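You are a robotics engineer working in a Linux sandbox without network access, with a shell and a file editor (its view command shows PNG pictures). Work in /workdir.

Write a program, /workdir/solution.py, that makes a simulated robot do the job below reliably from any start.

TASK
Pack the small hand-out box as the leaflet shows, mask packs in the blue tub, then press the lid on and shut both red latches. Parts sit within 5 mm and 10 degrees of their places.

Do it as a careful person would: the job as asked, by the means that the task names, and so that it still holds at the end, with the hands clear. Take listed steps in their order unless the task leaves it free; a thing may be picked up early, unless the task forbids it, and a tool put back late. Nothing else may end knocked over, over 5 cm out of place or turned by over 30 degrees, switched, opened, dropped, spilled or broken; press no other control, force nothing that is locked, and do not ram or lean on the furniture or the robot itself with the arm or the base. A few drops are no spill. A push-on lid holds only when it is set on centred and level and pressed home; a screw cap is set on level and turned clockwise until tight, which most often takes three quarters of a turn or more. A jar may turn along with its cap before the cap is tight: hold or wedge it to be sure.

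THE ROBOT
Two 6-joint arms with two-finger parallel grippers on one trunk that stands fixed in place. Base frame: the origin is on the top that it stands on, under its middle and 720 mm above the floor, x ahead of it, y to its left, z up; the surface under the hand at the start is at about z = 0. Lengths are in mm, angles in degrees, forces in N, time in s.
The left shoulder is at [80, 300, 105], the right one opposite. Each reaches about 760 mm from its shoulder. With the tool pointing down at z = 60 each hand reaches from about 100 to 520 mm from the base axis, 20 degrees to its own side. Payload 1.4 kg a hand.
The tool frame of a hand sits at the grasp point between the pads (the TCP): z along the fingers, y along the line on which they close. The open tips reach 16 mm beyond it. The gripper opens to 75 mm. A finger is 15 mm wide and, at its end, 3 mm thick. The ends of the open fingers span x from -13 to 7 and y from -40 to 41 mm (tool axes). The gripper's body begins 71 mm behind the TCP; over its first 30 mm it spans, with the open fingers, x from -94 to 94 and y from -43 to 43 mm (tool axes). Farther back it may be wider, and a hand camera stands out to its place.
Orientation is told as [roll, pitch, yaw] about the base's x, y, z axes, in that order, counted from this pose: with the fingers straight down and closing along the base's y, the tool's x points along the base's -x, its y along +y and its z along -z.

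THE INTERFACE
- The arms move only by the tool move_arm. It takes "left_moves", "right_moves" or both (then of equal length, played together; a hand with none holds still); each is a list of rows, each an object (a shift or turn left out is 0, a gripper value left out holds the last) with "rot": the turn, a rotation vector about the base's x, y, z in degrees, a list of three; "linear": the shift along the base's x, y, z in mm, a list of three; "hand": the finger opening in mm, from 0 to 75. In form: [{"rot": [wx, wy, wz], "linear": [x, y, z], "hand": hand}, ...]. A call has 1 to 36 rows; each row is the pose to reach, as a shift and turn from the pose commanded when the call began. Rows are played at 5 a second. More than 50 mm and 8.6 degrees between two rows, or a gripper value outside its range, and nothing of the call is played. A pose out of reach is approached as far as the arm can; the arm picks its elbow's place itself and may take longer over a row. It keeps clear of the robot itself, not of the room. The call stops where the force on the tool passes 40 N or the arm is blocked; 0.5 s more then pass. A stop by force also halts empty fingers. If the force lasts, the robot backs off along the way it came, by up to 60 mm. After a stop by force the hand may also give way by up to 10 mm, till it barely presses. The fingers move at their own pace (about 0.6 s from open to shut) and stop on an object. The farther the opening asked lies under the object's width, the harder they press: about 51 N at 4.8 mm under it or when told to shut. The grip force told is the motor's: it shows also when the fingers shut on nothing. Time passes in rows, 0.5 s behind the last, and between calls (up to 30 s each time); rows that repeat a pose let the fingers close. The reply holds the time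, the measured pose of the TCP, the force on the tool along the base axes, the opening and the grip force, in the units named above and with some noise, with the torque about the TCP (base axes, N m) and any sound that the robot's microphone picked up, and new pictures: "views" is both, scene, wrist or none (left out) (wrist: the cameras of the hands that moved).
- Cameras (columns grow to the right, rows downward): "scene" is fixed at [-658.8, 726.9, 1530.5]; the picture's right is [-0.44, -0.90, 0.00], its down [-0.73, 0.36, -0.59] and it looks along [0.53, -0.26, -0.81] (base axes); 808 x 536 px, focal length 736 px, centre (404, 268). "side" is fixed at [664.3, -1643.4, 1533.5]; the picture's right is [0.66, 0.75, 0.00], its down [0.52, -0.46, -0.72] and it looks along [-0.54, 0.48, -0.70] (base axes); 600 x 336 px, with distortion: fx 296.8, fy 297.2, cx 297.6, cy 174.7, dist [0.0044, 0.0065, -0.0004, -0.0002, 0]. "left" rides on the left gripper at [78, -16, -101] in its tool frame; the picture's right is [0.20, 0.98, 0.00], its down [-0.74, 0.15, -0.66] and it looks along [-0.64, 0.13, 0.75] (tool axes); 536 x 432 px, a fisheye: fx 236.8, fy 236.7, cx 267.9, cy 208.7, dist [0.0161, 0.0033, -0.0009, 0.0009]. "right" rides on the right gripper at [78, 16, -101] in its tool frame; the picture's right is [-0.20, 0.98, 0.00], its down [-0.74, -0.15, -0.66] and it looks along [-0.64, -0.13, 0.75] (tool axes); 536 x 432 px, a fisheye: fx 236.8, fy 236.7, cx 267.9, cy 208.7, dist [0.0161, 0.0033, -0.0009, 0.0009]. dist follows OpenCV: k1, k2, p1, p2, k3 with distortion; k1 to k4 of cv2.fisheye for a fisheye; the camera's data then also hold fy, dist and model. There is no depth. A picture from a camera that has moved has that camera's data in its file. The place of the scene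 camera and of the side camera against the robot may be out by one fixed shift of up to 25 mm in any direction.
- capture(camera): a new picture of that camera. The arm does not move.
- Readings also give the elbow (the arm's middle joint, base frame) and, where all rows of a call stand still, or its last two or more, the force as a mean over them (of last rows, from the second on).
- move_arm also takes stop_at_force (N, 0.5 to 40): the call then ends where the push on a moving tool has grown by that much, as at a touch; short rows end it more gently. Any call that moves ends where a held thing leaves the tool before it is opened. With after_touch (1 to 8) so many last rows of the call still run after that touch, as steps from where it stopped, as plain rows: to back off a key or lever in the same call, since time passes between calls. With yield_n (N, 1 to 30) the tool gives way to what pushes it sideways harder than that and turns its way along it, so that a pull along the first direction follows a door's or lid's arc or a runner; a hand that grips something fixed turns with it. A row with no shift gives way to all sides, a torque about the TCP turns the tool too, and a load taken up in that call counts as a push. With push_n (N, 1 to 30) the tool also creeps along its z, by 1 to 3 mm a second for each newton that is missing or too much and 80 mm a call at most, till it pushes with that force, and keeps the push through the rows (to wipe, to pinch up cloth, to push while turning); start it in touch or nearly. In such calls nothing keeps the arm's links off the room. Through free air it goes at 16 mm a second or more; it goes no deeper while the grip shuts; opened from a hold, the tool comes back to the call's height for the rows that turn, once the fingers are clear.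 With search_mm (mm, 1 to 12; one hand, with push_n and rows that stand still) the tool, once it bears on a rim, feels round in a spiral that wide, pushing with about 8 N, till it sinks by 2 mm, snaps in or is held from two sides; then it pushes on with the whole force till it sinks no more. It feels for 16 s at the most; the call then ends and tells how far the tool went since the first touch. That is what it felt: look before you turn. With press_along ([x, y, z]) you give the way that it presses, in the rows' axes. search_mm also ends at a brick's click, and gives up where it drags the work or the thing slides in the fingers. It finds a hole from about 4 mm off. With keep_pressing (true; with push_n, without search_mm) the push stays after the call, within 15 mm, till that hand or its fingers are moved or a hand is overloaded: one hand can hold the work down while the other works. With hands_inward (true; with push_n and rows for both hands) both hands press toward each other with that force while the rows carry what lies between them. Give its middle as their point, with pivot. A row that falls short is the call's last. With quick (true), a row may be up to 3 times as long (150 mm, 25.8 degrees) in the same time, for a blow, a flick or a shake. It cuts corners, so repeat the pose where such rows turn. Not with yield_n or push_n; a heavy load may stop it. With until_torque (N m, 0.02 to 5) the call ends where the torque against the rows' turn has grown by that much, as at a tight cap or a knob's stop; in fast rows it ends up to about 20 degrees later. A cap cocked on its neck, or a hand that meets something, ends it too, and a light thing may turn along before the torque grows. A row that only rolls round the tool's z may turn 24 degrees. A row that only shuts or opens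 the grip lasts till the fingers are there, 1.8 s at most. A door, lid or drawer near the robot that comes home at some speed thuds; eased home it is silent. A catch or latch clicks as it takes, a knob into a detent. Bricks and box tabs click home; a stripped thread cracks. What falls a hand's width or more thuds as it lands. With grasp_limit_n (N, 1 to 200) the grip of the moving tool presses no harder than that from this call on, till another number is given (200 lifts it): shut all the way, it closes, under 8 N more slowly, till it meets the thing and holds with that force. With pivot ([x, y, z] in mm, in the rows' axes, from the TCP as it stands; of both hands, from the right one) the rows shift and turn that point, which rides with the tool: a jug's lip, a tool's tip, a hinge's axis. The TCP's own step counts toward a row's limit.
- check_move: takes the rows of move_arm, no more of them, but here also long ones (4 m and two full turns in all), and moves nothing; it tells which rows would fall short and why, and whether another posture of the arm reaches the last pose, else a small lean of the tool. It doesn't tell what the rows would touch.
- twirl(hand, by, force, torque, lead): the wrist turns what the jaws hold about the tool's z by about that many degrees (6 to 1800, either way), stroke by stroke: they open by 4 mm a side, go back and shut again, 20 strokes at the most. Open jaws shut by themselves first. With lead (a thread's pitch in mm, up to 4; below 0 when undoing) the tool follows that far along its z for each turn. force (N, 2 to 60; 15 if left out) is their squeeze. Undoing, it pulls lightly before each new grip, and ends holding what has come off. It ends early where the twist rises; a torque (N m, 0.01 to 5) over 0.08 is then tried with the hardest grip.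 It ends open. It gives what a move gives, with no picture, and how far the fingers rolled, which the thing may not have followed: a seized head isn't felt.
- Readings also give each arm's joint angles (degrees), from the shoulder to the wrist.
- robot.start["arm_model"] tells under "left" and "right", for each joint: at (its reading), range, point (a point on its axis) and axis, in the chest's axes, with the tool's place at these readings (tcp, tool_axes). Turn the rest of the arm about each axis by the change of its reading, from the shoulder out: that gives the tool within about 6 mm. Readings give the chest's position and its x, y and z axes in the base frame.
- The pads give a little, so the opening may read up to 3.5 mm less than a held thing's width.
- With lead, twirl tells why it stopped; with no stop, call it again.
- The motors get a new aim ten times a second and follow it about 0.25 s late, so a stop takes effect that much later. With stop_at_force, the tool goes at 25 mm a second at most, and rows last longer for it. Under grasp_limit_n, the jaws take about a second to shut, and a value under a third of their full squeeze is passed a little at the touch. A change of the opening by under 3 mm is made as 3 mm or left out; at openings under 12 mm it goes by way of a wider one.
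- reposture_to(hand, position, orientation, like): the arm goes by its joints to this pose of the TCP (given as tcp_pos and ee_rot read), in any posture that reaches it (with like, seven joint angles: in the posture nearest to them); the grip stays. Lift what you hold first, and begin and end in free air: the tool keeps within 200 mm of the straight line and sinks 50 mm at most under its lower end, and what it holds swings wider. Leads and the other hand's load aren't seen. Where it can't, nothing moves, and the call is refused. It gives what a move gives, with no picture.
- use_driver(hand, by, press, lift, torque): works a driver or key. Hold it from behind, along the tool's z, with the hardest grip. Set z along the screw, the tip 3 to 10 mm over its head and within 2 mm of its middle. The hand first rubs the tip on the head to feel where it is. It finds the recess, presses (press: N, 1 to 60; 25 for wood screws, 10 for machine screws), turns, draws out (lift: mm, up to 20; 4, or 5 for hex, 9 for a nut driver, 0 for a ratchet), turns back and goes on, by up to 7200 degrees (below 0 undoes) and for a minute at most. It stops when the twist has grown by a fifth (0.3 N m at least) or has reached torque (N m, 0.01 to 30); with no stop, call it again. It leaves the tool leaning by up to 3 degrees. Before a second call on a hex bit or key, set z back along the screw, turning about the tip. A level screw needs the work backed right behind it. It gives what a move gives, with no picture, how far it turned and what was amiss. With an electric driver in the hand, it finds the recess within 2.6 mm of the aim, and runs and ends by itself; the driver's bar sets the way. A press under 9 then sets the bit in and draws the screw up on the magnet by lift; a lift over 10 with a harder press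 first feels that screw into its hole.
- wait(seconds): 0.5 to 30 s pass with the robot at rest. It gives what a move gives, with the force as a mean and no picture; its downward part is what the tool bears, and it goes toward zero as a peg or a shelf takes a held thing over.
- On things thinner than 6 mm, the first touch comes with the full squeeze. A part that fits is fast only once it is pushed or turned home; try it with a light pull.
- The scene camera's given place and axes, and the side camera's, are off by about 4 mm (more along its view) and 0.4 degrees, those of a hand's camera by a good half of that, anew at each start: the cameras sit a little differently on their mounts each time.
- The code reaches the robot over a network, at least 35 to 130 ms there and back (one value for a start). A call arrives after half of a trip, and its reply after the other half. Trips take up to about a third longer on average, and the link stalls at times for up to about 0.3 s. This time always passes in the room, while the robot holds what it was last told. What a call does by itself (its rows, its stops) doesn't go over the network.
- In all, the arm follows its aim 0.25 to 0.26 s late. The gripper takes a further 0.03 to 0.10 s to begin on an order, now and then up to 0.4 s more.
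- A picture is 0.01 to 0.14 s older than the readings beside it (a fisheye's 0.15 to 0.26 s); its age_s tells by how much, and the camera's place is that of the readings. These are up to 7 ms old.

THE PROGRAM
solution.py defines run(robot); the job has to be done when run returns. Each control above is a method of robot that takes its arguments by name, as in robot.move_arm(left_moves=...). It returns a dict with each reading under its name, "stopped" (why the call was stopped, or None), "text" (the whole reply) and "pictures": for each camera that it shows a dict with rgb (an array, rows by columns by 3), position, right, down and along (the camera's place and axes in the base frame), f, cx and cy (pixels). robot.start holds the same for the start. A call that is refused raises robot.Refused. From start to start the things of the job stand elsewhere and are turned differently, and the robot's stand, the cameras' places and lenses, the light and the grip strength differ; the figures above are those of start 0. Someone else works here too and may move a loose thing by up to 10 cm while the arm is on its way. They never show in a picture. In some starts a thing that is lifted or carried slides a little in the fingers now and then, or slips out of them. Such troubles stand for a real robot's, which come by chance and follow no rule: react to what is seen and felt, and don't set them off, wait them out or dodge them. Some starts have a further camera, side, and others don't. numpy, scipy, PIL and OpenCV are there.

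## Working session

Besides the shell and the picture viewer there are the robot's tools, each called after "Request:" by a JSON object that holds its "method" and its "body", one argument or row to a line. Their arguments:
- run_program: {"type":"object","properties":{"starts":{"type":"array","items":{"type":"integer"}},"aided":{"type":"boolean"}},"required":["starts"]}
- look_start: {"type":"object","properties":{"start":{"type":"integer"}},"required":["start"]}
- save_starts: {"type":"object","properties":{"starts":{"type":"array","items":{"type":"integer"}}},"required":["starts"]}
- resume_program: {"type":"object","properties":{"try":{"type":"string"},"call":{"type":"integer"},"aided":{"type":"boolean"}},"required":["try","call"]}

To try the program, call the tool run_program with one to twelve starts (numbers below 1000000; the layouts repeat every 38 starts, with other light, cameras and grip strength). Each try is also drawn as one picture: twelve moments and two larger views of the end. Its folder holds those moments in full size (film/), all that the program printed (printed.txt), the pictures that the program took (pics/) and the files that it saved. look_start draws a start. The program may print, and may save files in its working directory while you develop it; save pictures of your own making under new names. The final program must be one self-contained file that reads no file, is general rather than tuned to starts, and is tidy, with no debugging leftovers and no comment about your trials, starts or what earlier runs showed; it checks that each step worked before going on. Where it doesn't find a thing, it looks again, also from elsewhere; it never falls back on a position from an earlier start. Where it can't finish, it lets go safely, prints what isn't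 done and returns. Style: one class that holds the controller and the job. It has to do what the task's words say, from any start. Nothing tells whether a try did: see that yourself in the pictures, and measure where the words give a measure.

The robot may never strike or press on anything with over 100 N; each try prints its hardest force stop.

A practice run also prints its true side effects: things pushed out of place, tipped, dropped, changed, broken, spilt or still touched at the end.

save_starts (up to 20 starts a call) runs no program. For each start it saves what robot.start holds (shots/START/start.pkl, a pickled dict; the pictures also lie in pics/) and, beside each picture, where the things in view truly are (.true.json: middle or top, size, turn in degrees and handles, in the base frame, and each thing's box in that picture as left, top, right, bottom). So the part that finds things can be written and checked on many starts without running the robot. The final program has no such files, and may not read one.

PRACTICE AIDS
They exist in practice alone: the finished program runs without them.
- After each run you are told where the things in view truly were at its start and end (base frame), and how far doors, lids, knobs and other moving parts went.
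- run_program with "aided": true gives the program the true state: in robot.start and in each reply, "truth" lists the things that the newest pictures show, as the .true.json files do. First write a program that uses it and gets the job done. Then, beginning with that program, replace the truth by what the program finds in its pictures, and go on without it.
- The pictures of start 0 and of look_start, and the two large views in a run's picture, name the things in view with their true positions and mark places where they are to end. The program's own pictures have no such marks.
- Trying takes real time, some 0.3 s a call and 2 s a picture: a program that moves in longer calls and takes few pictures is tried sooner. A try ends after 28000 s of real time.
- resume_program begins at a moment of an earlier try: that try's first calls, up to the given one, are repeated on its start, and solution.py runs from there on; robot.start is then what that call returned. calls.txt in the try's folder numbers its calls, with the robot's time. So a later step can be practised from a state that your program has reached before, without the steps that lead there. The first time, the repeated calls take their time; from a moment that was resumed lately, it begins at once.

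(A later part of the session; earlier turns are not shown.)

```bash
cd /workdir/dev; sed -n 520,660p job.py; cat core.py shapes.py
```

```text
        self.glide(hand, carry.place @ carry.turn @ hold)
        T = self.tool(hand) @ inv(hold)
        self.note('dragged', gap(T, carry.place @ carry.turn))  #D
        self.fingers(hand, self.scene.opening(thing, carry.lean) + 4)
        thing.T = flat(*T[:2, 3], heading(T), thing.T[2, 3])
        self.scene.doubt(thing, STANDING / 2, anew=True)
        self.glide(hand, self.tool(hand) @ pose((0, 0, -30)), 10, look=True)
        self.look(hand)

    def advance(self, kind):
        """Makes one trip toward packing the things of a kind."""
        if not self.loose(kind) or self.last_seen:
            wanted = next(iter(self.last_seen), kind)
            self.search(wanted)
            self.last_seen.pop(wanted, None)
            return
        places = self.vacant(kind)
        carry = self.scene.choose(self.loose(kind), places)
        if carry.cost == np.inf:
            raise Stuck(f'a {kind} is out of reach')
        final = any(carry.place is place for place in places)
        frame = self.container(kind) if final else self.all('box')[0] if carry.place[2, 3] > 9 else None
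        place = (inv(frame.T) if frame else np.eye(4)) @ carry.place @ carry.end_turn
        self.note('====', kind, carry.hand, carry.cost, 'lean', carry.lean, 'at', carry.grip.at, carry.thing.T[:2, 3], '->', place[:3, 3], 'drag' * carry.drag)  #D
        if carry.drag:
            self.drag(carry, 10)
        elif self.take(carry):
            if final:
                self.deliver(carry.hand, carry.thing, place)
            else:
                self.stand(carry.hand, carry.thing, frame, place)

    # ------------------------------------------------------------ the latches

    def sight(self, hand, lid, turn):
        """Looks at a latch. Returns its hinge and its angle; the angle is None if the latch doesn't show."""
        shot = self.shot(hand)
        self.scene.doubt(lid, (3, 3, 0.3, 0.1, 0.1, 0.8))
        self.look(hand)
        expected = lid.T @ turn @ HINGE
        hinge, angle, share = self.scene.sight_latch(shot, expected)
        self.note('latch', angle, (inv(expected) @ hinge)[:3, 3], share)  #D
        if share < 0.6:
            return expected, None
        if norm(gap(hinge, expected)) > 8:
            lid.T = hinge @ inv(turn @ HINGE)
        return hinge, angle

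    def swing(self, hand, hinge, R):
        """Lifts a latch up to its catch with the side of the closed fingers."""
        self.go(hand, [hinge @ before_latch(R, 45)], 0.4)
        self.glide(hand, hinge @ before_latch(R, 30))
        if not self.glide(hand, hinge @ before_latch(R, 0), 5, gently=3) and gap(self.tool(hand), hinge @ before_latch(R, 0))[2] > 4:
            return
        self.glide(hand, hinge @ pose((2, 0, 0)) @ behind_latch(R, -12))
        end = hinge @ pose((-3, 0, 0)) @ behind_latch(R, 88)
        arc = [self.reading(hand, hinge @ behind_latch(R, angle)) for angle in range(-10, 89, 7)]
        if self.play(hand, [self.read(hand)] + arc):
            self.glide(hand, end)
        self.note('   swung', hinge[:3, :3].T @ gap(self.tool(hand), end)[:3], self.force(hand))  #D
        self.glide(hand, pose(14 * hinge[:3, 0]) @ self.tool(hand))

    def fasten(self, lid, turn):
        """Shuts one latch: swings it up, then presses on its lip. Tells whether it is home."""
        hinge = lid.T @ turn @ HINGE
        _, hand, swinging, pressing = self.scene.latching(hinge)
        self.note('==== latch', hand, hinge[:2, 3])  #D
        self.park(other(hand))
        self.heard.clear()
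        self.travel(hand, hinge @ before_latch(swinging, 70), 0, look=True)
        hinge, angle = self.sight(hand, lid, turn)
        if angle is None:
            return False
        if angle < 70:
            self.swing(hand, hinge, swinging)
        self.travel(hand, raised(hinge @ on_latch(pressing, 82), 20), look=True)
        hinge, angle = self.sight(hand, lid, turn)
        if 'click' not in self.heard and (angle or 0) > 62:
            def goal(rise):
                return raised(hinge @ on_latch(pressing, min(angle, 86)), rise)

            self.line_up(hand, goal, 12, 1.5)
            rest = self.force(hand)
            self.glide(hand, goal(-5), 3, gently=0)
            self.note('   touch', hinge[:3, :3].T @ gap(self.tool(hand), goal(0))[:3])  #D
            self.press(hand, -0.42 * hinge[:3, 0], rest, 'click')
            self.lift(hand, 20, look=True)
            angle = self.sight(hand, lid, turn)[1]
        return 'click' in self.heard and (angle or 0) > 62

    def close(self):
        """Makes one move toward shutting the latches. From now on the lid stands for the whole box."""
        lid = self.all('lid')[0]
        for thing in [thing for thing in self.scene.things if thing is not lid]:
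            self.scene.remove(thing)
        carry = self.scene.make_room(lid, self.home) if len(self.unlatched) == 2 else None
        if carry:
            self.note('==== room', carry.hand, gap(carry.place, lid.T))  #D
            self.drag(carry, SQUEEZE['lid'])
            lid.T = lid.T @ inv(carry.turn)
        elif self.fasten(lid, self.unlatched[0]):
            self.unlatched.pop(0)
        else:
            self.unlatched.reverse()

    # ------------------------------------------------------------ the whole job

    def step(self):
        """Does the next thing that the job needs."""
        if not self.scene.things:
            self.survey()
        elif any(lid.packed for lid in self.all('lid')):
            self.close()
        else:
            self.advance(next(kind for kind in ORDER if sum(thing.packed for thing in self.all(kind)) < COUNTS[kind]))

    def run(self):
        try:
            for _ in range(self.robot.steps):
                self.robot.checkpoint(self)  #D
                if not self.unlatched:
                    break
                try:
                    self.step()
                except Slipped:
                    pass
        except Stuck as why:
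            print('Not done:', why)
        self.robot.checkpoint(self)  #D
        for hand in SIDE:
            self.park(hand)
import re

import cv2
import numpy as np
from scipy.spatial.transform import Rotation

# ---------------------------------------------------------------- poses (mm, degrees)

DOWN = np.diag([-1.0, 1.0, -1.0])
UP = np.array([0.0, 0.0, 1.0])


def rx(a):
    c, s = np.cos(np.radians(a)), np.sin(np.radians(a))
    return np.array([[1, 0, 0], [0, c, -s], [0, s, c]])


def ry(a):
    c, s = np.cos(np.radians(a)), np.sin(np.radians(a))
    return np.array([[c, 0, s], [0, 1, 0], [-s, 0, c]])


def rz(a):
    c, s = np.cos(np.radians(a)), np.sin(np.radians(a))
    return np.array([[c, -s, 0], [s, c, 0], [0, 0, 1]])


def rotv(v):
    return cv2.Rodrigues(np.radians(np.asarray(v, float)))[0]


def vec(R):
    return np.degrees(Rotation.from_matrix(R).as_rotvec())


def pose(p=(0, 0, 0), R=None):
    T = np.eye(4)
    T[:3, 3] = p
    if R is not None:
        T[:3, :3] = R
    return T


def flat(x, y, yaw, z=0.0):
    return pose((x, y, z), rz(yaw))


def inv(T):
    return pose(-T[:3, :3].T @ T[:3, 3], T[:3, :3].T)


def apply(T, P):
    return np.asarray(P, float) @ T[:3, :3].T + T[:3, 3]


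def nudge(T, d):
    """T shifted by d[:3] and turned about its own origin by d[3:], along the outer axes."""
    return pose(T[:3, 3] + d[:3], rotv(d[3:]) @ T[:3, :3])


def gap(A, B):
    """The nudge that takes B to A."""
    return np.r_[A[:3, 3] - B[:3, 3], vec(A[:3, :3] @ B[:3, :3].T)]


def raised(T, dz):
    return pose(UP * dz) @ T


def heading(T):
    return np.degrees(np.arctan2(T[1, 0], T[0, 0]))


def wrap(a, period=360.0):
    return (a + period / 2) % period - period / 2


def norm(v):
    return np.linalg.norm(v, axis=-1)


def unit(v):
    return v / (norm(v)[..., None] + 1e-9)


# ---------------------------------------------------------------- the arms

SIDE = {'left': 1.0, 'right': -1.0}
LOW = np.array([-148.0, -88, 28, -88, 2, -118])
HIGH = np.array([173.0, 118, 175, 88, 178, 118])
UPPER, FORE, WRIST, HAND, CRANK = 264.0, (245.0, 60.0), 74.0, 166.3, 44.0


def shoulder(hand):
    return np.array([60.0, 300 * SIDE[hand], 105.0])


def chain(hand, q):
    """Joint points, joint axes and the tool's pose at the joint angles q."""
    s = SIDE[hand]
    R1 = rz(-s * q[0])
    R2, R3, R4 = R1 @ ry(q[1]), R1 @ ry(q[1] + q[2] - 90), R1 @ ry(q[1] + q[2] + q[3] - 180)
    R5 = R4 @ rx(s * (q[4] - 90))
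    R = R5 @ rz(s * q[5]) @ DOWN
    p1 = shoulder(hand)
    p2 = p1 + R1[:, 0] * 20
    p3 = p2 + R2[:, 2] * UPPER
    p4 = p3 + R3[:, 0] * FORE[0] + R3[:, 2] * FORE[1]
    p5 = p4 - R4[:, 2] * WRIST
    axes = [-s * UP, R1[:, 1], R1[:, 1], R1[:, 1], s * R4[:, 0], s * R5[:, 2]]
    return np.array([p1, p2, p3, p4, p5, p5]), np.array(axes), pose(p5 + R[:, 2] * HAND + R[:, 0] * CRANK, R)


def fk(hand, q):
    return chain(hand, q)[2]


def ik(hand, T):
    """Joint angles for one or many tool poses, elbow up. Beyond the arm's length the elbow comes out straight."""
    s, R = SIDE[hand], T[..., :3, :3]
    x, y, z = np.moveaxis(T[..., :3, 3] - R[..., 2] * HAND - R[..., 0] * CRANK - shoulder(hand), -1, 0)
    yaw, M = np.arctan2(y, x), R * np.diag(DOWN)
    ahead = np.cos(yaw) * M[..., 0, 2] + np.sin(yaw) * M[..., 1, 2]
    across = np.cos(yaw)[..., None] * M[..., 1, :] - np.sin(yaw)[..., None] * M[..., 0, :]
    pitch = np.arctan2(ahead, M[..., 2, 2])
    r, z = np.hypot(x, y) - 20 + WRIST * np.sin(pitch), z + WRIST * np.cos(pitch)
    d, f = np.hypot(r, z), np.hypot(*FORE)
    lean = np.arctan2(r, z) - np.arccos(np.clip((UPPER ** 2 + d * d - f * f) / (2 * UPPER * d), -1, 1))
    fore = np.arctan2(FORE[1], FORE[0]) - np.arctan2(z - UPPER * np.cos(lean), r - UPPER * np.sin(lean))
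    roll, turn = np.arcsin(np.clip(-across[..., 2], -1, 1)), np.arctan2(across[..., 0], across[..., 1])
    return np.degrees(np.stack([-s * yaw, lean, fore - lean, pitch - fore, s * roll, s * turn], -1)) + (0, 0, 90, 90, 90, 0)


def margin(q):
    """Degrees left to the nearest end of a joint's range."""
    return np.minimum(q - LOW, HIGH - q).min(-1)


def polar(hand, out, r, z, pitch=0.0, turn=0.0):
    """A tool pose told from an arm's foot: bearing and turn count outward, pitch counts inward."""
    s = SIDE[hand]
    R = rz(s * out)
    return pose(shoulder(hand) * (1, 1, 0) + R[:, 0] * r + UP * z, R @ ry(pitch) @ rz(s * turn) @ DOWN)


def read_pose(reply, hand):
    R = Rotation.from_euler('xyz', reply[hand + '_ee_rot'], degrees=True).as_matrix()
    return pose(reply[hand + '_tcp_pos'], R @ DOWN)


def other(hand):
    return 'left' if hand == 'right' else 'right'
from core import *

# ---------------------------------------------------------------- shapes

GREY, GREEN, BLUE, ORANGE, RED, DARK, LIGHT = range(7)


def rounded(l, w, r, z, n=4):
    a = np.radians(np.linspace(0, 90, n))
    q = np.c_[l - r + r * np.cos(a), w - r + r * np.sin(a)]
    q = np.vstack([q, q[::-1] * (-1, 1), -q, q[::-1] * (1, -1)])
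    return np.c_[q, np.full(len(q), float(z))]


def ring(r, z):
    return rounded(r, r, r, z, 6)


def slab(x0, x1, y0, y1, z0, z1):
    return np.array([[x0, y0, z0], [x1, y1, z1]], float)


def corners(b):
    return np.array([[x, y, z] for x in b[:, 0] for y in b[:, 1] for z in b[:, 2]])


def pebble(b, r):
    """Points on a block whose edges are rounded."""
    ways = unit(np.indices((2, 2, 2)).reshape(3, -1).T[1:] * 1.0)
    return np.vstack([c + np.sign(c - b.mean(0)) * (ways - 1) * r for c in corners(b)])


# A mark is a colour, a half width, points and, for print on a side, the axes along which that side faces outward.

def outline(colour, *points, facing=None):
    """A convex body that is seen as a patch of one colour."""
    return colour, 0.0, np.vstack(points).astype(float), facing


def line(half, *points, colour=GREY, facing=None):
    """A bright strip along a polyline."""
    return colour, half, np.vstack(points).astype(float), facing


# The lid's height on the box, a latch's hinge as told from the lid, and the latch's plate, lip and tab.
SEAT = 70.2
HINGE = pose((163, 0, -17))
LATCH = [slab(-1.5, 27.7, -35, 35, -1.5, 1.5), slab(25.2, 27.7, -33.3, 33.3, 0, 17.8), slab(24.9, 27.4, -21.6, 21.6, -11.2, 0)]
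G = dict(br=13.1, ma=22.7, mb=20.2, mc=41.9, md=48.6, me=1.8, mf=14.5, wa=30.2, wb=16.7, wc=28.6, ba=9.9, bb=34.0, xa=-20.6, xb=87.2, xc=119.3, wz=28.2, rx=146.7, ry=105.0, rz=73.9, rr=13.8, pitch=34, ribz=19.8, ribz2=23.3, wl=45.7, ww=10.0, wr=4.0, wh=57.5, capr=8.7, capz=50.5, bh=65.4, tl=55.5, tw=94.5, tr=6, tbl=52.9, tbw=92.4, tz=18.0, th=41.9, mw=8.5, ml=49.6, hx=158, hz=59, px=184.5, pz=51.7, lx=190.0, lz=68.3, lw=33.8, lw2=29.6, ll=154, lwid=111, lh=6, lr=16, s1=40.8, s2=76.6, sl=121.8, sh=8.0, hl=60.5, hw=8.7, hz0=26.3, hz1=36, sw=7.6, hi=49.8, hb=8.2, hr=2.3, hr2=1, hl2=59.9, hw2=8.4, f0=2.6, f1=7.3, f2=24, fz=16.5, fk=-9)
def marks(G):
    g = type('g', (), G)
    ribs = np.arange(-2.5, 3) * g.pitch
    latch = np.array([[x, s * y, z] for x, y, z in ((g.hx, g.lw, g.hz), (g.px, g.lw, g.pz), (g.lx, g.lw2, g.lz)) for s in (1, -1)])
    r = g.wr
    return {
    'box': [line(2.3, rounded(g.rx, g.ry, g.rr, g.rz), (g.rx, g.ry - g.rr, g.rz))] + [line(1.5, (x, -92, g.wz), (x, 92, g.wz)) for x in (g.xa, g.xb, g.xc)]
        + [line(3.5, (-12, y, g.ribz), (78, y, g.ribz)) for y in ribs] + [line(2.5, (95, y, g.ribz2), (111, y, g.ribz2)) for y in ribs]
        + [outline(RED, latch * (s, 1, 1)) for s in (1, -1)],
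    'tub': [outline(DARK, rounded(g.tl, g.tw, g.tr, g.th), rounded(g.tbl, g.tbw, g.tr, 0))] + [line(4, (-40, y, g.tz), (40, y, g.tz)) for y in ribs],
    'mask': [outline(GREEN, rounded(g.ml, g.mw, 0.1, 56, 2))] + [outline(BLUE, corners(slab(-g.ma, g.ma, y, y, g.mb, g.mc)), facing=(0, 1, 0)) for y in (-9, 9)]
        + [outline(GREEN, corners(slab(-g.md, g.md, y, y, g.me, g.mf)), facing=(0, 1, 0)) for y in (-9, 9)],
    'wipes': [outline(BLUE, *[rounded(g.wl - i, g.ww - i, r - i + 0.5, z, 3) for i, z in ((r, 0), (0, r), (0, g.wh - r), (r, g.wh))])]
        + [outline(ORANGE, rounded(g.wa, g.wb, 6, y, 3)[:, [0, 2, 1]] + (0, 0, g.wc), facing=(0, 1, 0)) for y in (-10.5, 10.5)],
    'bottle': [outline(ORANGE, ring(g.capr, g.capz), ring(g.capr, g.bh))] + [line(1.8, ring(g.br, z), (g.br, 0, z), colour=ORANGE, facing=(1, 1, 0)) for z in (g.ba, g.bb)],
    'lid': [outline(RED, pebble(slab(-g.hl, g.hl, -g.hw, g.hw, g.hz0, g.hz1), g.hr))]
        + [outline(RED, pebble(slab(s * g.hi, s * g.hl2, -g.hw2, g.hw2, g.hb, g.hz0 + 3), g.hr2)) for s in (1, -1)]
        + [outline(LIGHT, corners(slab(-g.sl, g.sl, y - g.sw, y + g.sw, g.sh, g.sh))) for y in (-g.s2, -g.s1, g.s1, g.s2)],
    'latch': [outline(RED, corners(part)) for part in LATCH],
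    'fingers': [(DARK, -1.0, np.array([(5.1, -18.9, -42), (3.5, -6.3, -9), (4.3, -1.9, 16), (4.3, 1.9, 16), (3.5, 6.3, -9), (5.1, 18.9, -42)]), None)],
    }
MARKS = marks(G)
RIBS = np.arange(-2.5, 3) * 34.0
SLOTS = np.arange(-2, 3) * 34.0
SOLIDS = {
    'box': [slab(-122 + 100, -19, -97, 97, 0, 28), slab(85.7, 88.7, -97, 97, 0, 28), slab(117.8, 120.8, -97, 97, 0, 28)]
        + [slab(-20, 120, y - 3.5, y + 3.5, 0, 22) for y in RIBS] + [slab(157, 191, -35, 35, 51, 70), slab(-191, -157, -35, 35, 51, 70)],
    'tub': [slab(-56, -52, -95, 95, 0, 44), slab(52, 56, -95, 95, 0, 44), slab(-56, 56, -95, -91, 0, 44), slab(-56, 56, 91, 95, 0, 44)]
        + [slab(-53, 53, y - 4.5, y + 4.5, 0, 19) for y in RIBS],
    'mask': [slab(-50, 50, -9, 9, 0, 56)],
    'wipes': [slab(-48, 48, -10.5, 10.5, 0, 56)],
    'bottle': [slab(-12, 12, -12, 12, 0, 45), slab(-8.5, 8.5, -8.5, 8.5, 45, 66)],
    'lid': [slab(-59, 59, -7.5, 7.5, 27, 35), slab(-59, -51, -7.5, 7.5, 8, 27), slab(51, 59, -7.5, 7.5, 8, 27)],
    'latch': LATCH,
    'fingers': [slab(0, 0, 0, 0, 0, 0)],
}
CLEAR_SOLIDS = {
    'box': [slab(-150, -141, -107, 107, 0, 75), slab(141, 150, -107, 107, 0, 75), slab(-150, 150, -107, -99, 0, 75), slab(-150, 150, 99, 107, 0, 75)],
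    'lid': [slab(-153, 153, -111, 111, 0, 7)],
}
BOUNDS = {kind: np.array([np.min(SOLIDS[kind] + CLEAR_SOLIDS.get(kind, []), (0, 1)), np.max(SOLIDS[kind] + CLEAR_SOLIDS.get(kind, []), (0, 1))])
          for kind in SOLIDS}
BOUNDS['box'] = slab(-150, 150, -107, 107, 0, 75)
# A finger's sections: place along the tool, back edge, thickness.
FINGER = ((16.5, -10, 2.8), (-9, -31, 7), (-38, -65, 18), (-54, -94, 24))


def finger(width, side, part):
    """Corners of one of the three convex pieces of a finger, in tool axes."""
    return np.array([[x, side * (width / 2 + y), z] for z, back, thick in FINGER[part:part + 2]
                     for x in (7.5, back) for y in (0, thick)])
```

```bash
cd /workdir/dev; cat plan.py
```

```text
from find import *

# ---------------------------------------------------------------- planning

# How far each kind goes straight down into its place.
ENTRY = {'tub': 50.0, 'mask': 46.0, 'wipes': 30.0, 'bottle': 30.0, 'lid': 14.0}
# The gap at each pad on the way to a thing and after letting it go.
OPEN, RELEASE = 7.0, 3.0
TIP = 16.5
# How far hand and load keep above all else on their way over the table.
HEADROOM = 16.0
# How far the hand may lean across its closing line when it takes a thing; the thing then tips to meet the pads.
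LEANS = {'tub': (0, 12, 22, 32, 42), 'mask': (0, -12, 12, -22, 22, -32, 32), 'bottle': (0,), 'lid': (0, -10, 10)}
LEANS['wipes'] = LEANS['mask']
DRAG_LEANS = (0, -12, 12, -24, 24, -34, 34, -44, 44)
# The camera mast and the arms' feet.
FIXTURES = [slab(-51, 51, -51, 51, 0, 57), slab(-35, 35, -35, 35, 0, 96), slab(-90, 19, -19, 19, 0, 700)] + [
    b + (60, y, 0) for y in (-300, 300) for b in (slab(-40, 40, -105, 105, 0, 22), slab(-55, 55, -55, 55, 0, 140))]


class Grip:
    """A way to take a thing: the tool's pose G in the thing's frame, and the thickness between the pads.
    The fingertips pass the point at by depth. A bar, which has no wall below it, is taken less deep when the hand leans."""

    def __init__(self, at, yaw, tilt, thickness, cost, depth, flip=0, bar=False):
        self.at, self.across = np.array(at, float), rz(yaw)[:, 1]
        self.G = pose(at, rz(yaw + flip) @ ry(tilt) @ DOWN) @ pose((0, 0, depth - TIP))
        self.thickness, self.cost, self.depth, self.bar = thickness, cost + (tilt / 30) ** 2, depth, bar

    def leaning(self, lean):
        return rotv(lean * np.cross(UP, self.across))

    def leaned(self, lean):
        return pose(self.at, self.leaning(lean)) @ pose(-self.at) @ self.G @ pose((0, 0, -self.bar * min(abs(lean) / 4, 5)))

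    def opening(self, lean, room=OPEN):
        if self.bar:
            return self.thickness + 2 * room
        return (self.thickness + 2 * room + 2 * self.depth * abs(np.sin(np.radians(lean)))) / np.cos(np.radians(lean))


TILTS = np.arange(-42, 43, 7)
GRIPS = {
    'bottle': [Grip((0, 0, 58), 0, t, 17.5, 0, 9.5) for t in TILTS],
    'lid': [Grip((x, 0, 31), 0, t, 18, abs(x) / 15, 13.5, bar=True) for t in TILTS for x in (0, -15, 15, -30, 30)],
    'tub': [Grip((54, y, 37), -90, t, 3, abs(y) / 40, 10.5, f) for t in TILTS[1:-1] for f in (0, 180) for y in np.arange(-72, 73, 18)]
           + [Grip((x, 93, 37), 0, t, 3, 1 + abs(x) / 40, 10.5, f) for t in TILTS[1:-1] for f in (0, 180) for x in (0, -25, 25)],
    **{kind: [Grip((x, 0, 47), 0, t, thickness, (x / 25) ** 2, 11.5) for t in TILTS for x in (0, -17, 17, -32, 32)]
       for kind, thickness in (('mask', 18), ('wipes', 21))},
}


def turns(kind):
    """The turns that leave a thing looking the same."""
    return np.array([flat(0, 0, a) for a in range(0, 360, 15 if kind == 'bottle' else 180)])


def slanted(place, end, angle, shift):
    """A pack's pose near its place, with one end (1 or -1) dipped by an angle and that end's lower corner shifted outward."""
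    return place @ pose((end * (50 + shift), 0, 0), ry(end * angle)) @ pose((-end * 50, 0, 0))


def hand_points(width):
    """Points on the hand, each with the room that it wants."""
    along, back, thick = np.array(FINGER).T
    points = []
    for z in (16.5, 10, 4, -2, -9, -16, -23, -30, -38, -46, -54, -70):
        b, t = np.interp(-z, -along, back), np.interp(-z, -along, thick)
        points += [(x, s * (width / 2 + y), z, max(0, -z / 14 - 1)) for x in np.linspace(7, b, 2 + int((7 - b) / 14))
                   for s in (1, -1) for y in ((0, t) if x in (7, b) else (t,))]
    points += [(x, y, -78, 8) for x in (-90, -65, -40, -15, 5) for y in (-40, 0, 40)]
    points += [(80, y, -103, 22) for y in (-14, 14)] + [(35, 0, -108, 20)] + [(-44, 0, z, 48) for z in (-120, -165)]
    return np.array(points, float)


def thing_points(thing, T):
    """Points round the bottom and the top of a thing at T."""
    low, high = thing.bounds
    V = corners(np.array([low, high if thing.kind != 'lid' else high * (1, 1, 0.3)]))
    parts = [spread(V, np.array([0, 2, 6, 4, 0]) + k, 14.0) for k in (0, 1)]
    P = np.vstack([V] + [V[a] + (V[b] - V[a]) * f for a, b, f in parts])
    return np.c_[apply(T, P), np.zeros(len(P))]


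def carried(Ts, points):
    return np.swapaxes(Ts[:, :3, :3] @ points[:, :3].T, 1, 2) + Ts[:, None, :3, 3]


class Room:
    """Solids on the table as upright prisms. One that is as long as it is wide counts as round."""

    def __init__(self, placed):
        self.prisms = []
        for solids, T in [(FIXTURES, np.eye(4))] + placed:
            axis = T[:3, np.argmin(np.abs(T[2, :2]) + (0, 0.2))]
            R = rz(np.degrees(np.arctan2(axis[1], axis[0])))
            for solid in solids:
                P = apply(T, corners(solid)) @ R
                half = np.ptp(P, axis=0)[:2] / 2
                radius = half.min() if np.ptp(half) < 1 else 0
                self.prisms.append((R[:2, :2], (P.max(0) + P.min(0))[:2] / 2, half - radius, radius, P[:, 2].max()))

    def clearance(self, Ts, points, enough=12.0):
        """For each pose, the least room that the points riding on it have."""
        P = carried(Ts, points)
        low = P[..., 2] - points[:, 3]
        lowest, span = low.min(1), (norm(points[:, :3]) + points[:, 3]).max() + enough
        out = np.minimum(lowest + 1, enough)
        for R, middle, half, radius, top in self.prisms:
            near = np.flatnonzero((lowest < top + enough) & (np.max(np.abs(Ts[:, :2, 3] @ R - middle) - half, 1) < span + radius))
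            i, j = np.nonzero(low[near] < top + enough)
            if len(i):
                x, y = (np.abs(P[near[i], j, :2] @ R - middle) - half).T
                aside = np.where((x > 0) & (y > 0), np.hypot(x, y), np.maximum(x, y)) - radius - points[j, 3]
                np.minimum.at(out, near[i], np.maximum(aside, low[near[i], j] - top))
        return out


def leaflet_depth(Ts, points):
    """How deep the points come into the region where the leaflet stands."""
    P = carried(Ts, points)
    return np.max(np.minimum(P[..., 0] + points[:, 3] - 550 - 0.4 * P[..., 2], 200 - P[..., 1]), 1).clip(0)


def behind_latch(R, angle):
    """Where closed fingers, held as R, bear on a latch from outside when it stands at an angle; told from its hinge."""
    edges = np.array([[(x, s * thick, z) for z, back, thick in FINGER for x in [(7.5, back)[k]]] for k in (0, 1) for s in (1, -1)]) @ R.T
    points = np.vstack([corners(part) for part in LATCH]) @ ry(angle)
    past = np.interp(angle, (-12, 90), (11, 6))
    inner = edges[np.argsort([np.interp(edges[:, 0, 2].max() + past, edge[:, 2], edge[:, 0]) for edge in edges])[:2]]
    height = points[-2, 2] - past - inner[:, 0, 2].mean()
    out = max(np.max(points[:, 0] - np.interp(points[:, 2] - height, edge[:, 2], edge[:, 0], left=99)) for edge in edges)
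    return pose((out, -np.interp(points[-2, 2] - height, inner[0, :, 2], inner[:, :, 1].mean(0)), height), R)


def before_latch(R, rise):
    """Where such fingers pass by an open latch on their way down to it."""
    return pose((8 + min(rise, 30) * 0.45, 0, rise)) @ behind_latch(R, -12)


def on_latch(R, angle):
    """Where closed fingers, held as R, stand on a latch's lip; told from its hinge."""
    tip = corners(slab(-10, 7.5, -2.8, 2.8, TIP, TIP)) @ R.T
    lowest = np.average(tip, 0, np.exp(-tip[:, 2]))
    return pose(ry(-angle) @ (27.7, 0, 11.5) - lowest, R)


def attitudes(tilts, spins):
    """Ways to hold the hand at a latch: tilted to point inward, leaning along the hinge, and spun."""
    return [(tilt, lean, ry(tilt) @ rx(lean) @ rz(spin) @ DOWN) for tilt in tilts for lean in range(-45, 46, 15) for spin in spins]


class Carry:
    """One trip of a thing: who takes it and how, and where it goes. Both turns are of its like turns."""

    def __init__(self, cost=np.inf, hand=None, thing=None, grip=None, lean=0, turn=None, place=None, end_turn=None, drag=False):
        self.cost, self.hand, self.thing, self.grip, self.lean = cost, hand, thing, grip, lean
        self.turn, self.place, self.end_turn, self.drag = turn, place, end_turn, drag


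def cheapest(carries):
    return min(carries, key=lambda carry: carry.cost, default=Carry())


class Planner(Finder):
    """A scene that can also work out how to carry its things."""

    def standing(self, *without):
        """What is in the hand's way. A pack in its slot gives way a little."""
        return [([b * (1, 0.75 if t.packed and t.kind in ('mask', 'wipes') else 1, 1) for b in t.solids + t.clear_solids], t.T)
                for t in self.things if not t.holder and t not in without]

    def readings(self, hand, Ts):
        return ik(hand, inv(self.foot(hand)) @ Ts) - self.errors[hand][:6]

    def eased(self, hand, T):
        """T, with the tool pitched outward as far as the wrist needs it."""
        axis = unit(np.cross(T[:3, 3] - shoulder(hand), UP))
        tries = np.tile(T, (45, 1, 1))
        tries[:, :3, :3] = Rotation.from_rotvec(np.outer(np.arange(45), axis), degrees=True).as_matrix() @ T[:3, :3]
        q = self.readings(hand, tries)
        return tries[np.argmax(np.minimum(np.minimum(HIGH[3] - q[:, 3], q[:, 2] - LOW[2]), 3))]

    def aloft(self, hand, T, points):
        """T, raised until the points on the hand are clear of all that stands on the table."""
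        top = max([75] + [apply(t.T, corners(t.bounds))[:, 2].max() for t in self.things if not t.holder])
        for _ in range(3):
            lowest = np.min(apply(T, points[:, :3])[:, 2] - points[:, 3])
            T = self.eased(hand, raised(T, max(top + HEADROOM - lowest, 0)))
        return T

    def climb(self, hand, T, points, least=0):
        """Poses from T straight up."""
        top = self.aloft(hand, raised(T, least), points)
        rises = np.linspace(0, top[2, 3] - T[2, 3], 2 + int((top[2, 3] - T[2, 3]) / 15))[1:-1]
        return [T] + [self.eased(hand, raised(T, rise)) for rise in rises] + [top]

    def route(self, hand, start, goal, points):
        """Tool poses from start to goal: up, across and down, drawing the hand in or out where the way asks for it."""
        up, down = self.climb(hand, start, points), self.climb(hand, goal, points)[::-1]
        a, b = ik(hand, up[-1]), ik(hand, down[0])
        room, found = Room(self.standing()), []
        for k, r in enumerate((None, 380, 300, 220)):
            bend = 0 if r is None else (ik(hand, polar(hand, 0, r, 170, -10)) - (a + b) / 2) * (0, 1, 1, 1, 1, 0)
            shares = np.linspace(0, 1, 3 + int(np.abs(b - a).max() / 6))[1:-1]
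            way = np.array([self.aloft(hand, fk(hand, a + (b - a) * f + bend * np.sin(np.pi * f) ** 0.7), points) for f in shares])
            fault = leaflet_depth(way, points).max() + np.max(12 - room.clearance(way, points)) * 4
            found.append((fault + 6 * k, way))
            if fault < 6:
                break
        return up + list(min(found, key=lambda f: f[0])[1]) + down

    def visit_costs(self, hand, Ts, room, width, straight):
        """What it costs to come down to each of the tool poses; infinite where the arm can't."""
        shape, Ts = Ts.shape[:-2], Ts.reshape(-1, 4, 4)
        q = self.readings(hand, Ts)
        slack = np.minimum(margin(q), margin(self.readings(hand, raised(Ts, straight))))
        cost, points = np.full(len(Ts), np.inf), hand_points(width)
        possible = np.flatnonzero((slack > 2.5) & (np.abs(q[:, 0]) < 112))
        for k in np.array_split(possible, 1 + len(possible) // 1000) if len(possible) else []:
            clear = room.clearance(Ts[k], points)
            cost[k] = np.where(clear > 1.2, 6 / clear.clip(1) + 4 / (slack[k] - 1) + (np.maximum(55 - q[k, 2], 0) / 20) ** 2
                               + (q[k, 5] / 130) ** 4 + leaflet_depth(Ts[k], points) / 15, np.inf)
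        return cost.reshape(shape)

    def can_visit(self, hand, load, Ts):
        """Whether the arm reaches the tool poses with the hand clear of all but its load."""
        Ts = np.array(Ts)
        clear = Room(self.standing()).clearance(Ts, hand_points(load.grip.thickness))
        return margin(self.readings(hand, Ts)).min() > 0 and clear.min() > -1

    def opening(self, thing, lean):
        """How wide the fingers go to take a thing; less wide in the crowded box."""
        return GRIPS[thing.kind][0].opening(lean, RELEASE + 0.5 if 2 < thing.T[2, 3] < 25 else OPEN)

    def options(self, hand, kind, places, room, use, width, straight, lean=0):
        """For each place and grip: the cost of the best of the like turns, and that turn."""
        S = turns(kind)
        cost = np.full((len(places), len(GRIPS[kind]), len(S)), np.inf)
        if len(use):
            Ts = np.array(places)[:, None, None] @ S[None, None] @ np.array([GRIPS[kind][g].leaned(lean) for g in use])[None, :, None]
            cost[:, use] = self.visit_costs(hand, Ts, room, width, straight)
        return cost.min(2), S[cost.argmin(2)]

    def takes(self, hand, thing, use, leans):
        """For each grip: the cost of taking a thing where it is, with the best turn and lean."""
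        kind = thing.kind
        room = Room(self.standing(thing) + [(thing.solids if kind == 'tub' else thing.clear_solids, thing.T)])
        found = [self.options(hand, kind, [thing.T], room, use, self.opening(thing, lean), 25, lean) for lean in leans]
        cost = np.array([c[0] + (lean / 14) ** 2 for (c, _), lean in zip(found, leans)])
        best = cost.argmin(0)
        return cost.min(0) + [g.cost for g in GRIPS[kind]], [found[i][1][0, g] for g, i in enumerate(best)], np.array(leans)[best]

    def puts(self, hand, thing, places, use=None, straight=None, lean=0):
        use = range(len(GRIPS[thing.kind])) if use is None else use
        return self.options(hand, thing.kind, places, Room(self.standing(thing)), use, GRIPS[thing.kind][0].thickness + 2 * RELEASE,
                            ENTRY[thing.kind] if straight is None else straight, lean)

    def direct(self, things, places):
        """The cheapest way to carry one of the things to one of the places."""
        kind, found = things[0].kind, []
        for hand in SIDE:
            put, ends = self.puts(hand, things[0], places)
            for thing in things:
                take, starts, leans = self.takes(hand, thing, np.flatnonzero(np.isfinite(put).any(0)), LEANS[kind])
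                p, g = np.unravel_index(np.argmin(put + take), put.shape)
                found.append(Carry(put[p, g] + take[g], hand, thing, GRIPS[kind][g], leans[g], starts[g], places[p], ends[p, g]))
        return cheapest(found)

    def free(self, thing, Ts):
        """Which of the poses leave room on the table all round a thing."""
        points = thing_points(thing, np.eye(4))
        points = np.vstack([points, points * (0.5, 0.5, 1, 1)]) * (1, 1, 0, 0) + (0, 0, 20, 0)
        others = [t for t in self.things if not t.holder and t is not thing]
        room = Room([([b * (1, 1, 9) for b in t.solids + [t.bounds]], t.T) for t in others if t.T[2, 2] > 0.9]
                    + [([t.bounds], raised(t.T, 50)) for t in others if t.T[2, 2] <= 0.9])
        return room.clearance(Ts, points, 20) > 14

    def spots(self, thing):
        """Poses where a thing can be stood for a new grip: on the table and, for the tub, on the empty rack."""
        yaws = {'bottle': [0], 'tub': range(0, 180, 20), 'lid': range(0, 180, 20)}.get(thing.kind, range(0, 180, 30))
        spots = np.array([flat(x, y, a) for x in range(130, 540, 40) for y in range(-400, 600, 40) for a in yaws])
        spots = spots[leaflet_depth(spots, thing_points(thing, np.eye(4))) == 0]
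        spots = spots[self.free(thing, spots)]
        box = next(t for t in self.things if t.kind == 'box')
        spots = spots[np.argsort(norm(spots[:, :2, 3] - box.T[:2, 3]) + 0.3 * norm(spots[:, :2, 3] - thing.T[:2, 3]))][:600]
        spots = list(spots[np.random.default_rng(0).permutation(len(spots))[:150]])
        if thing.kind == 'tub' and not any(t.packed for t in self.things):
            spots += [box.T @ flat(14, 0, a, 28.2) for a in (70, 80, 90, 100, 110)]
        return spots

    def aside(self, hand, thing, tool):
        """A pose in which to stand a carried thing on the table near by."""
        held, thing.T = thing.T, tool @ thing.T
        spots = np.array([spot @ S for spot in self.spots(thing) if spot[2, 3] == 0 for S in turns(thing.kind)])
        thing.T = held
        cost = self.visit_costs(hand, spots @ inv(held), Room(self.standing()), thing.grip.opening(0), 15)
        return spots[np.argmin(cost + norm(spots[:, :2, 3] - tool[:2, 3]) / 150)]

    def drags(self, thing):
        """Poses to which a thing can be slid toward the arms."""
        ends = []
        for d in [(x, y, 0, 0, 0, a) for x in range(-280, -20, 50) for y in range(-150, 151, 50) for a in range(-60, 61, 20)]:
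            way = np.array([nudge(thing.T, np.multiply(d, f)) for f in (0.3, 0.65, 1)])
            ends.append(way)
        ends = np.array(ends)
        return list(ends[self.free(thing, ends.reshape(-1, 4, 4)).reshape(-1, 3).all(1), 2])

    def onward(self, thing, spots, places):
        """What it would cost to carry a thing on from each of the spots."""
        kind, cost = thing.kind, 25 + norm(np.array(spots)[:, :2, 3] - places[0][:2, 3]) / 30
        for hand in SIDE:
            put = self.puts(hand, thing, places)[0].min(0) + [g.cost for g in GRIPS[kind]]
            use = [g for g in np.argsort(put)[:14] if put[g] < np.inf]
            take = self.options(hand, kind, spots, Room(self.standing(thing)), use, GRIPS[kind][0].opening(0), 25)[0]
            cost = np.minimum(cost, (take + put).min(1))
        return cost

    def relay(self, thing, places):
        """The cheapest first trip of a way over a free spot."""
        kind, spots, found = thing.kind, self.spots(thing), []
        onward = self.onward(thing, spots, places) if spots else None
        for hand in SIDE if spots else []:
            take, starts, leans = self.takes(hand, thing, range(len(GRIPS[kind])), LEANS[kind])
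            put, ends = self.puts(hand, thing, spots, [g for g in np.argsort(take)[:24] if take[g] < np.inf], 15)
            total = put + take + onward[:, None]
            p, g = np.unravel_index(np.argmin(total), total.shape)
            found.append(Carry(total[p, g], hand, thing, GRIPS[kind][g], leans[g], starts[g], spots[p], ends[p, g]))
        return cheapest(found)

    def draw_near(self, thing, places):
        """The cheapest way to draw a thing nearer over the table."""
        ends = np.array(self.drags(thing))
        if not len(ends):
            return Carry()
        return self.slide(thing, ends, self.onward(thing, ends, places) + np.array([norm(gap(T, thing.T)) for T in ends]) / 100)

    def slide(self, thing, ends, onward):
        """The cheapest way to slide a thing to one of the ends, each with its onward cost."""
        kind, found = thing.kind, []
        for hand in SIDE:
            take, starts, leans = self.takes(hand, thing, range(len(GRIPS[kind])), DRAG_LEANS)
            for g in [g for g in np.argsort(take)[:6] if take[g] < np.inf]:
                tools = ends @ starts[g] @ GRIPS[kind][g].leaned(leans[g])
                total = self.visit_costs(hand, tools, Room(self.standing(thing)), 35, 20) + onward + take[g] / 2
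                p = np.argmin(total)
                found.append(Carry(total[p], hand, thing, GRIPS[kind][g], leans[g], starts[g], ends[p], starts[g], drag=True))
        return cheapest(found)

    def choose(self, things, places):
        """The next trip that brings one of the things to one of the places, or nearer to it."""
        best = self.direct(things, places)
        if best.cost < 11:
            return best
        things = sorted(things, key=lambda t: norm(t.T[:2, 3] - places[0][:2, 3]))
        other = Carry()
        for thing in things:
            if other.cost > 20:
                other = cheapest([other, self.relay(thing, places)] + [self.draw_near(thing, places) for _ in range(thing.kind == 'lid')])
        return other if other.cost + 3 < best.cost else best

    def latching(self, hinge):
        """What it costs to shut a latch, with the hand and its attitudes to swing the latch up and to press it home."""
        room, found = Room([]), []
        swings, presses = attitudes(range(5, 41, 7), range(-90, 91, 30)), attitudes(range(-16, 25, 8), (0, 90, -90, 180))
        arcs = hinge @ np.array([[before_latch(R, 0), before_latch(R, 25), behind_latch(R, 35), behind_latch(R, 85)] for _, _, R in swings])
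        lips = hinge @ np.array([on_latch(R, 82) for _, _, R in presses])
        for hand in SIDE:
            swing = self.visit_costs(hand, arcs, room, 0, 8).max(1) + [((tilt - 30) / 14) ** 2 + (lean / 30) ** 2 for tilt, lean, _ in swings]
            press = self.visit_costs(hand, lips, room, 0, 15) + [((tilt - 10) / 12) ** 2 + (lean / 16) ** 2 for tilt, lean, _ in presses]
            R = swings[np.argmin(swing)][2]
            press += [norm(vec(R.T @ P)) / 150 for _, _, P in presses]
            found.append((swing.min() + press.min(), hand, R, presses[np.argmin(press)][2]))
        return min(found, key=lambda plan: plan[0])

    def make_room(self, lid, home):
        """The way to slide the closed box to a pose near its home, if a latch can't be got at where it stands."""
        def cost(T):
            return sum(self.latching(T @ turn @ HINGE)[0] for turn in turns('lid'))

        if cost(lid.T) < 16:
            return None
        ends = np.array([nudge(home, (x, y, 0, 0, 0, a)) @ flat(0, 0, 0, SEAT) for x in (0, 20) for y in (-20, 0, 20) for a in (-14, 0, 14)])
        ends = np.array([min(T @ turns('lid'), key=lambda T: norm(gap(T, lid.T))) for T in ends])
        carry = self.slide(lid, ends, np.array([cost(T) + norm(gap(T, lid.T)) / 40 for T in ends]))
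        return carry if carry.cost < cost(lid.T) else None
```

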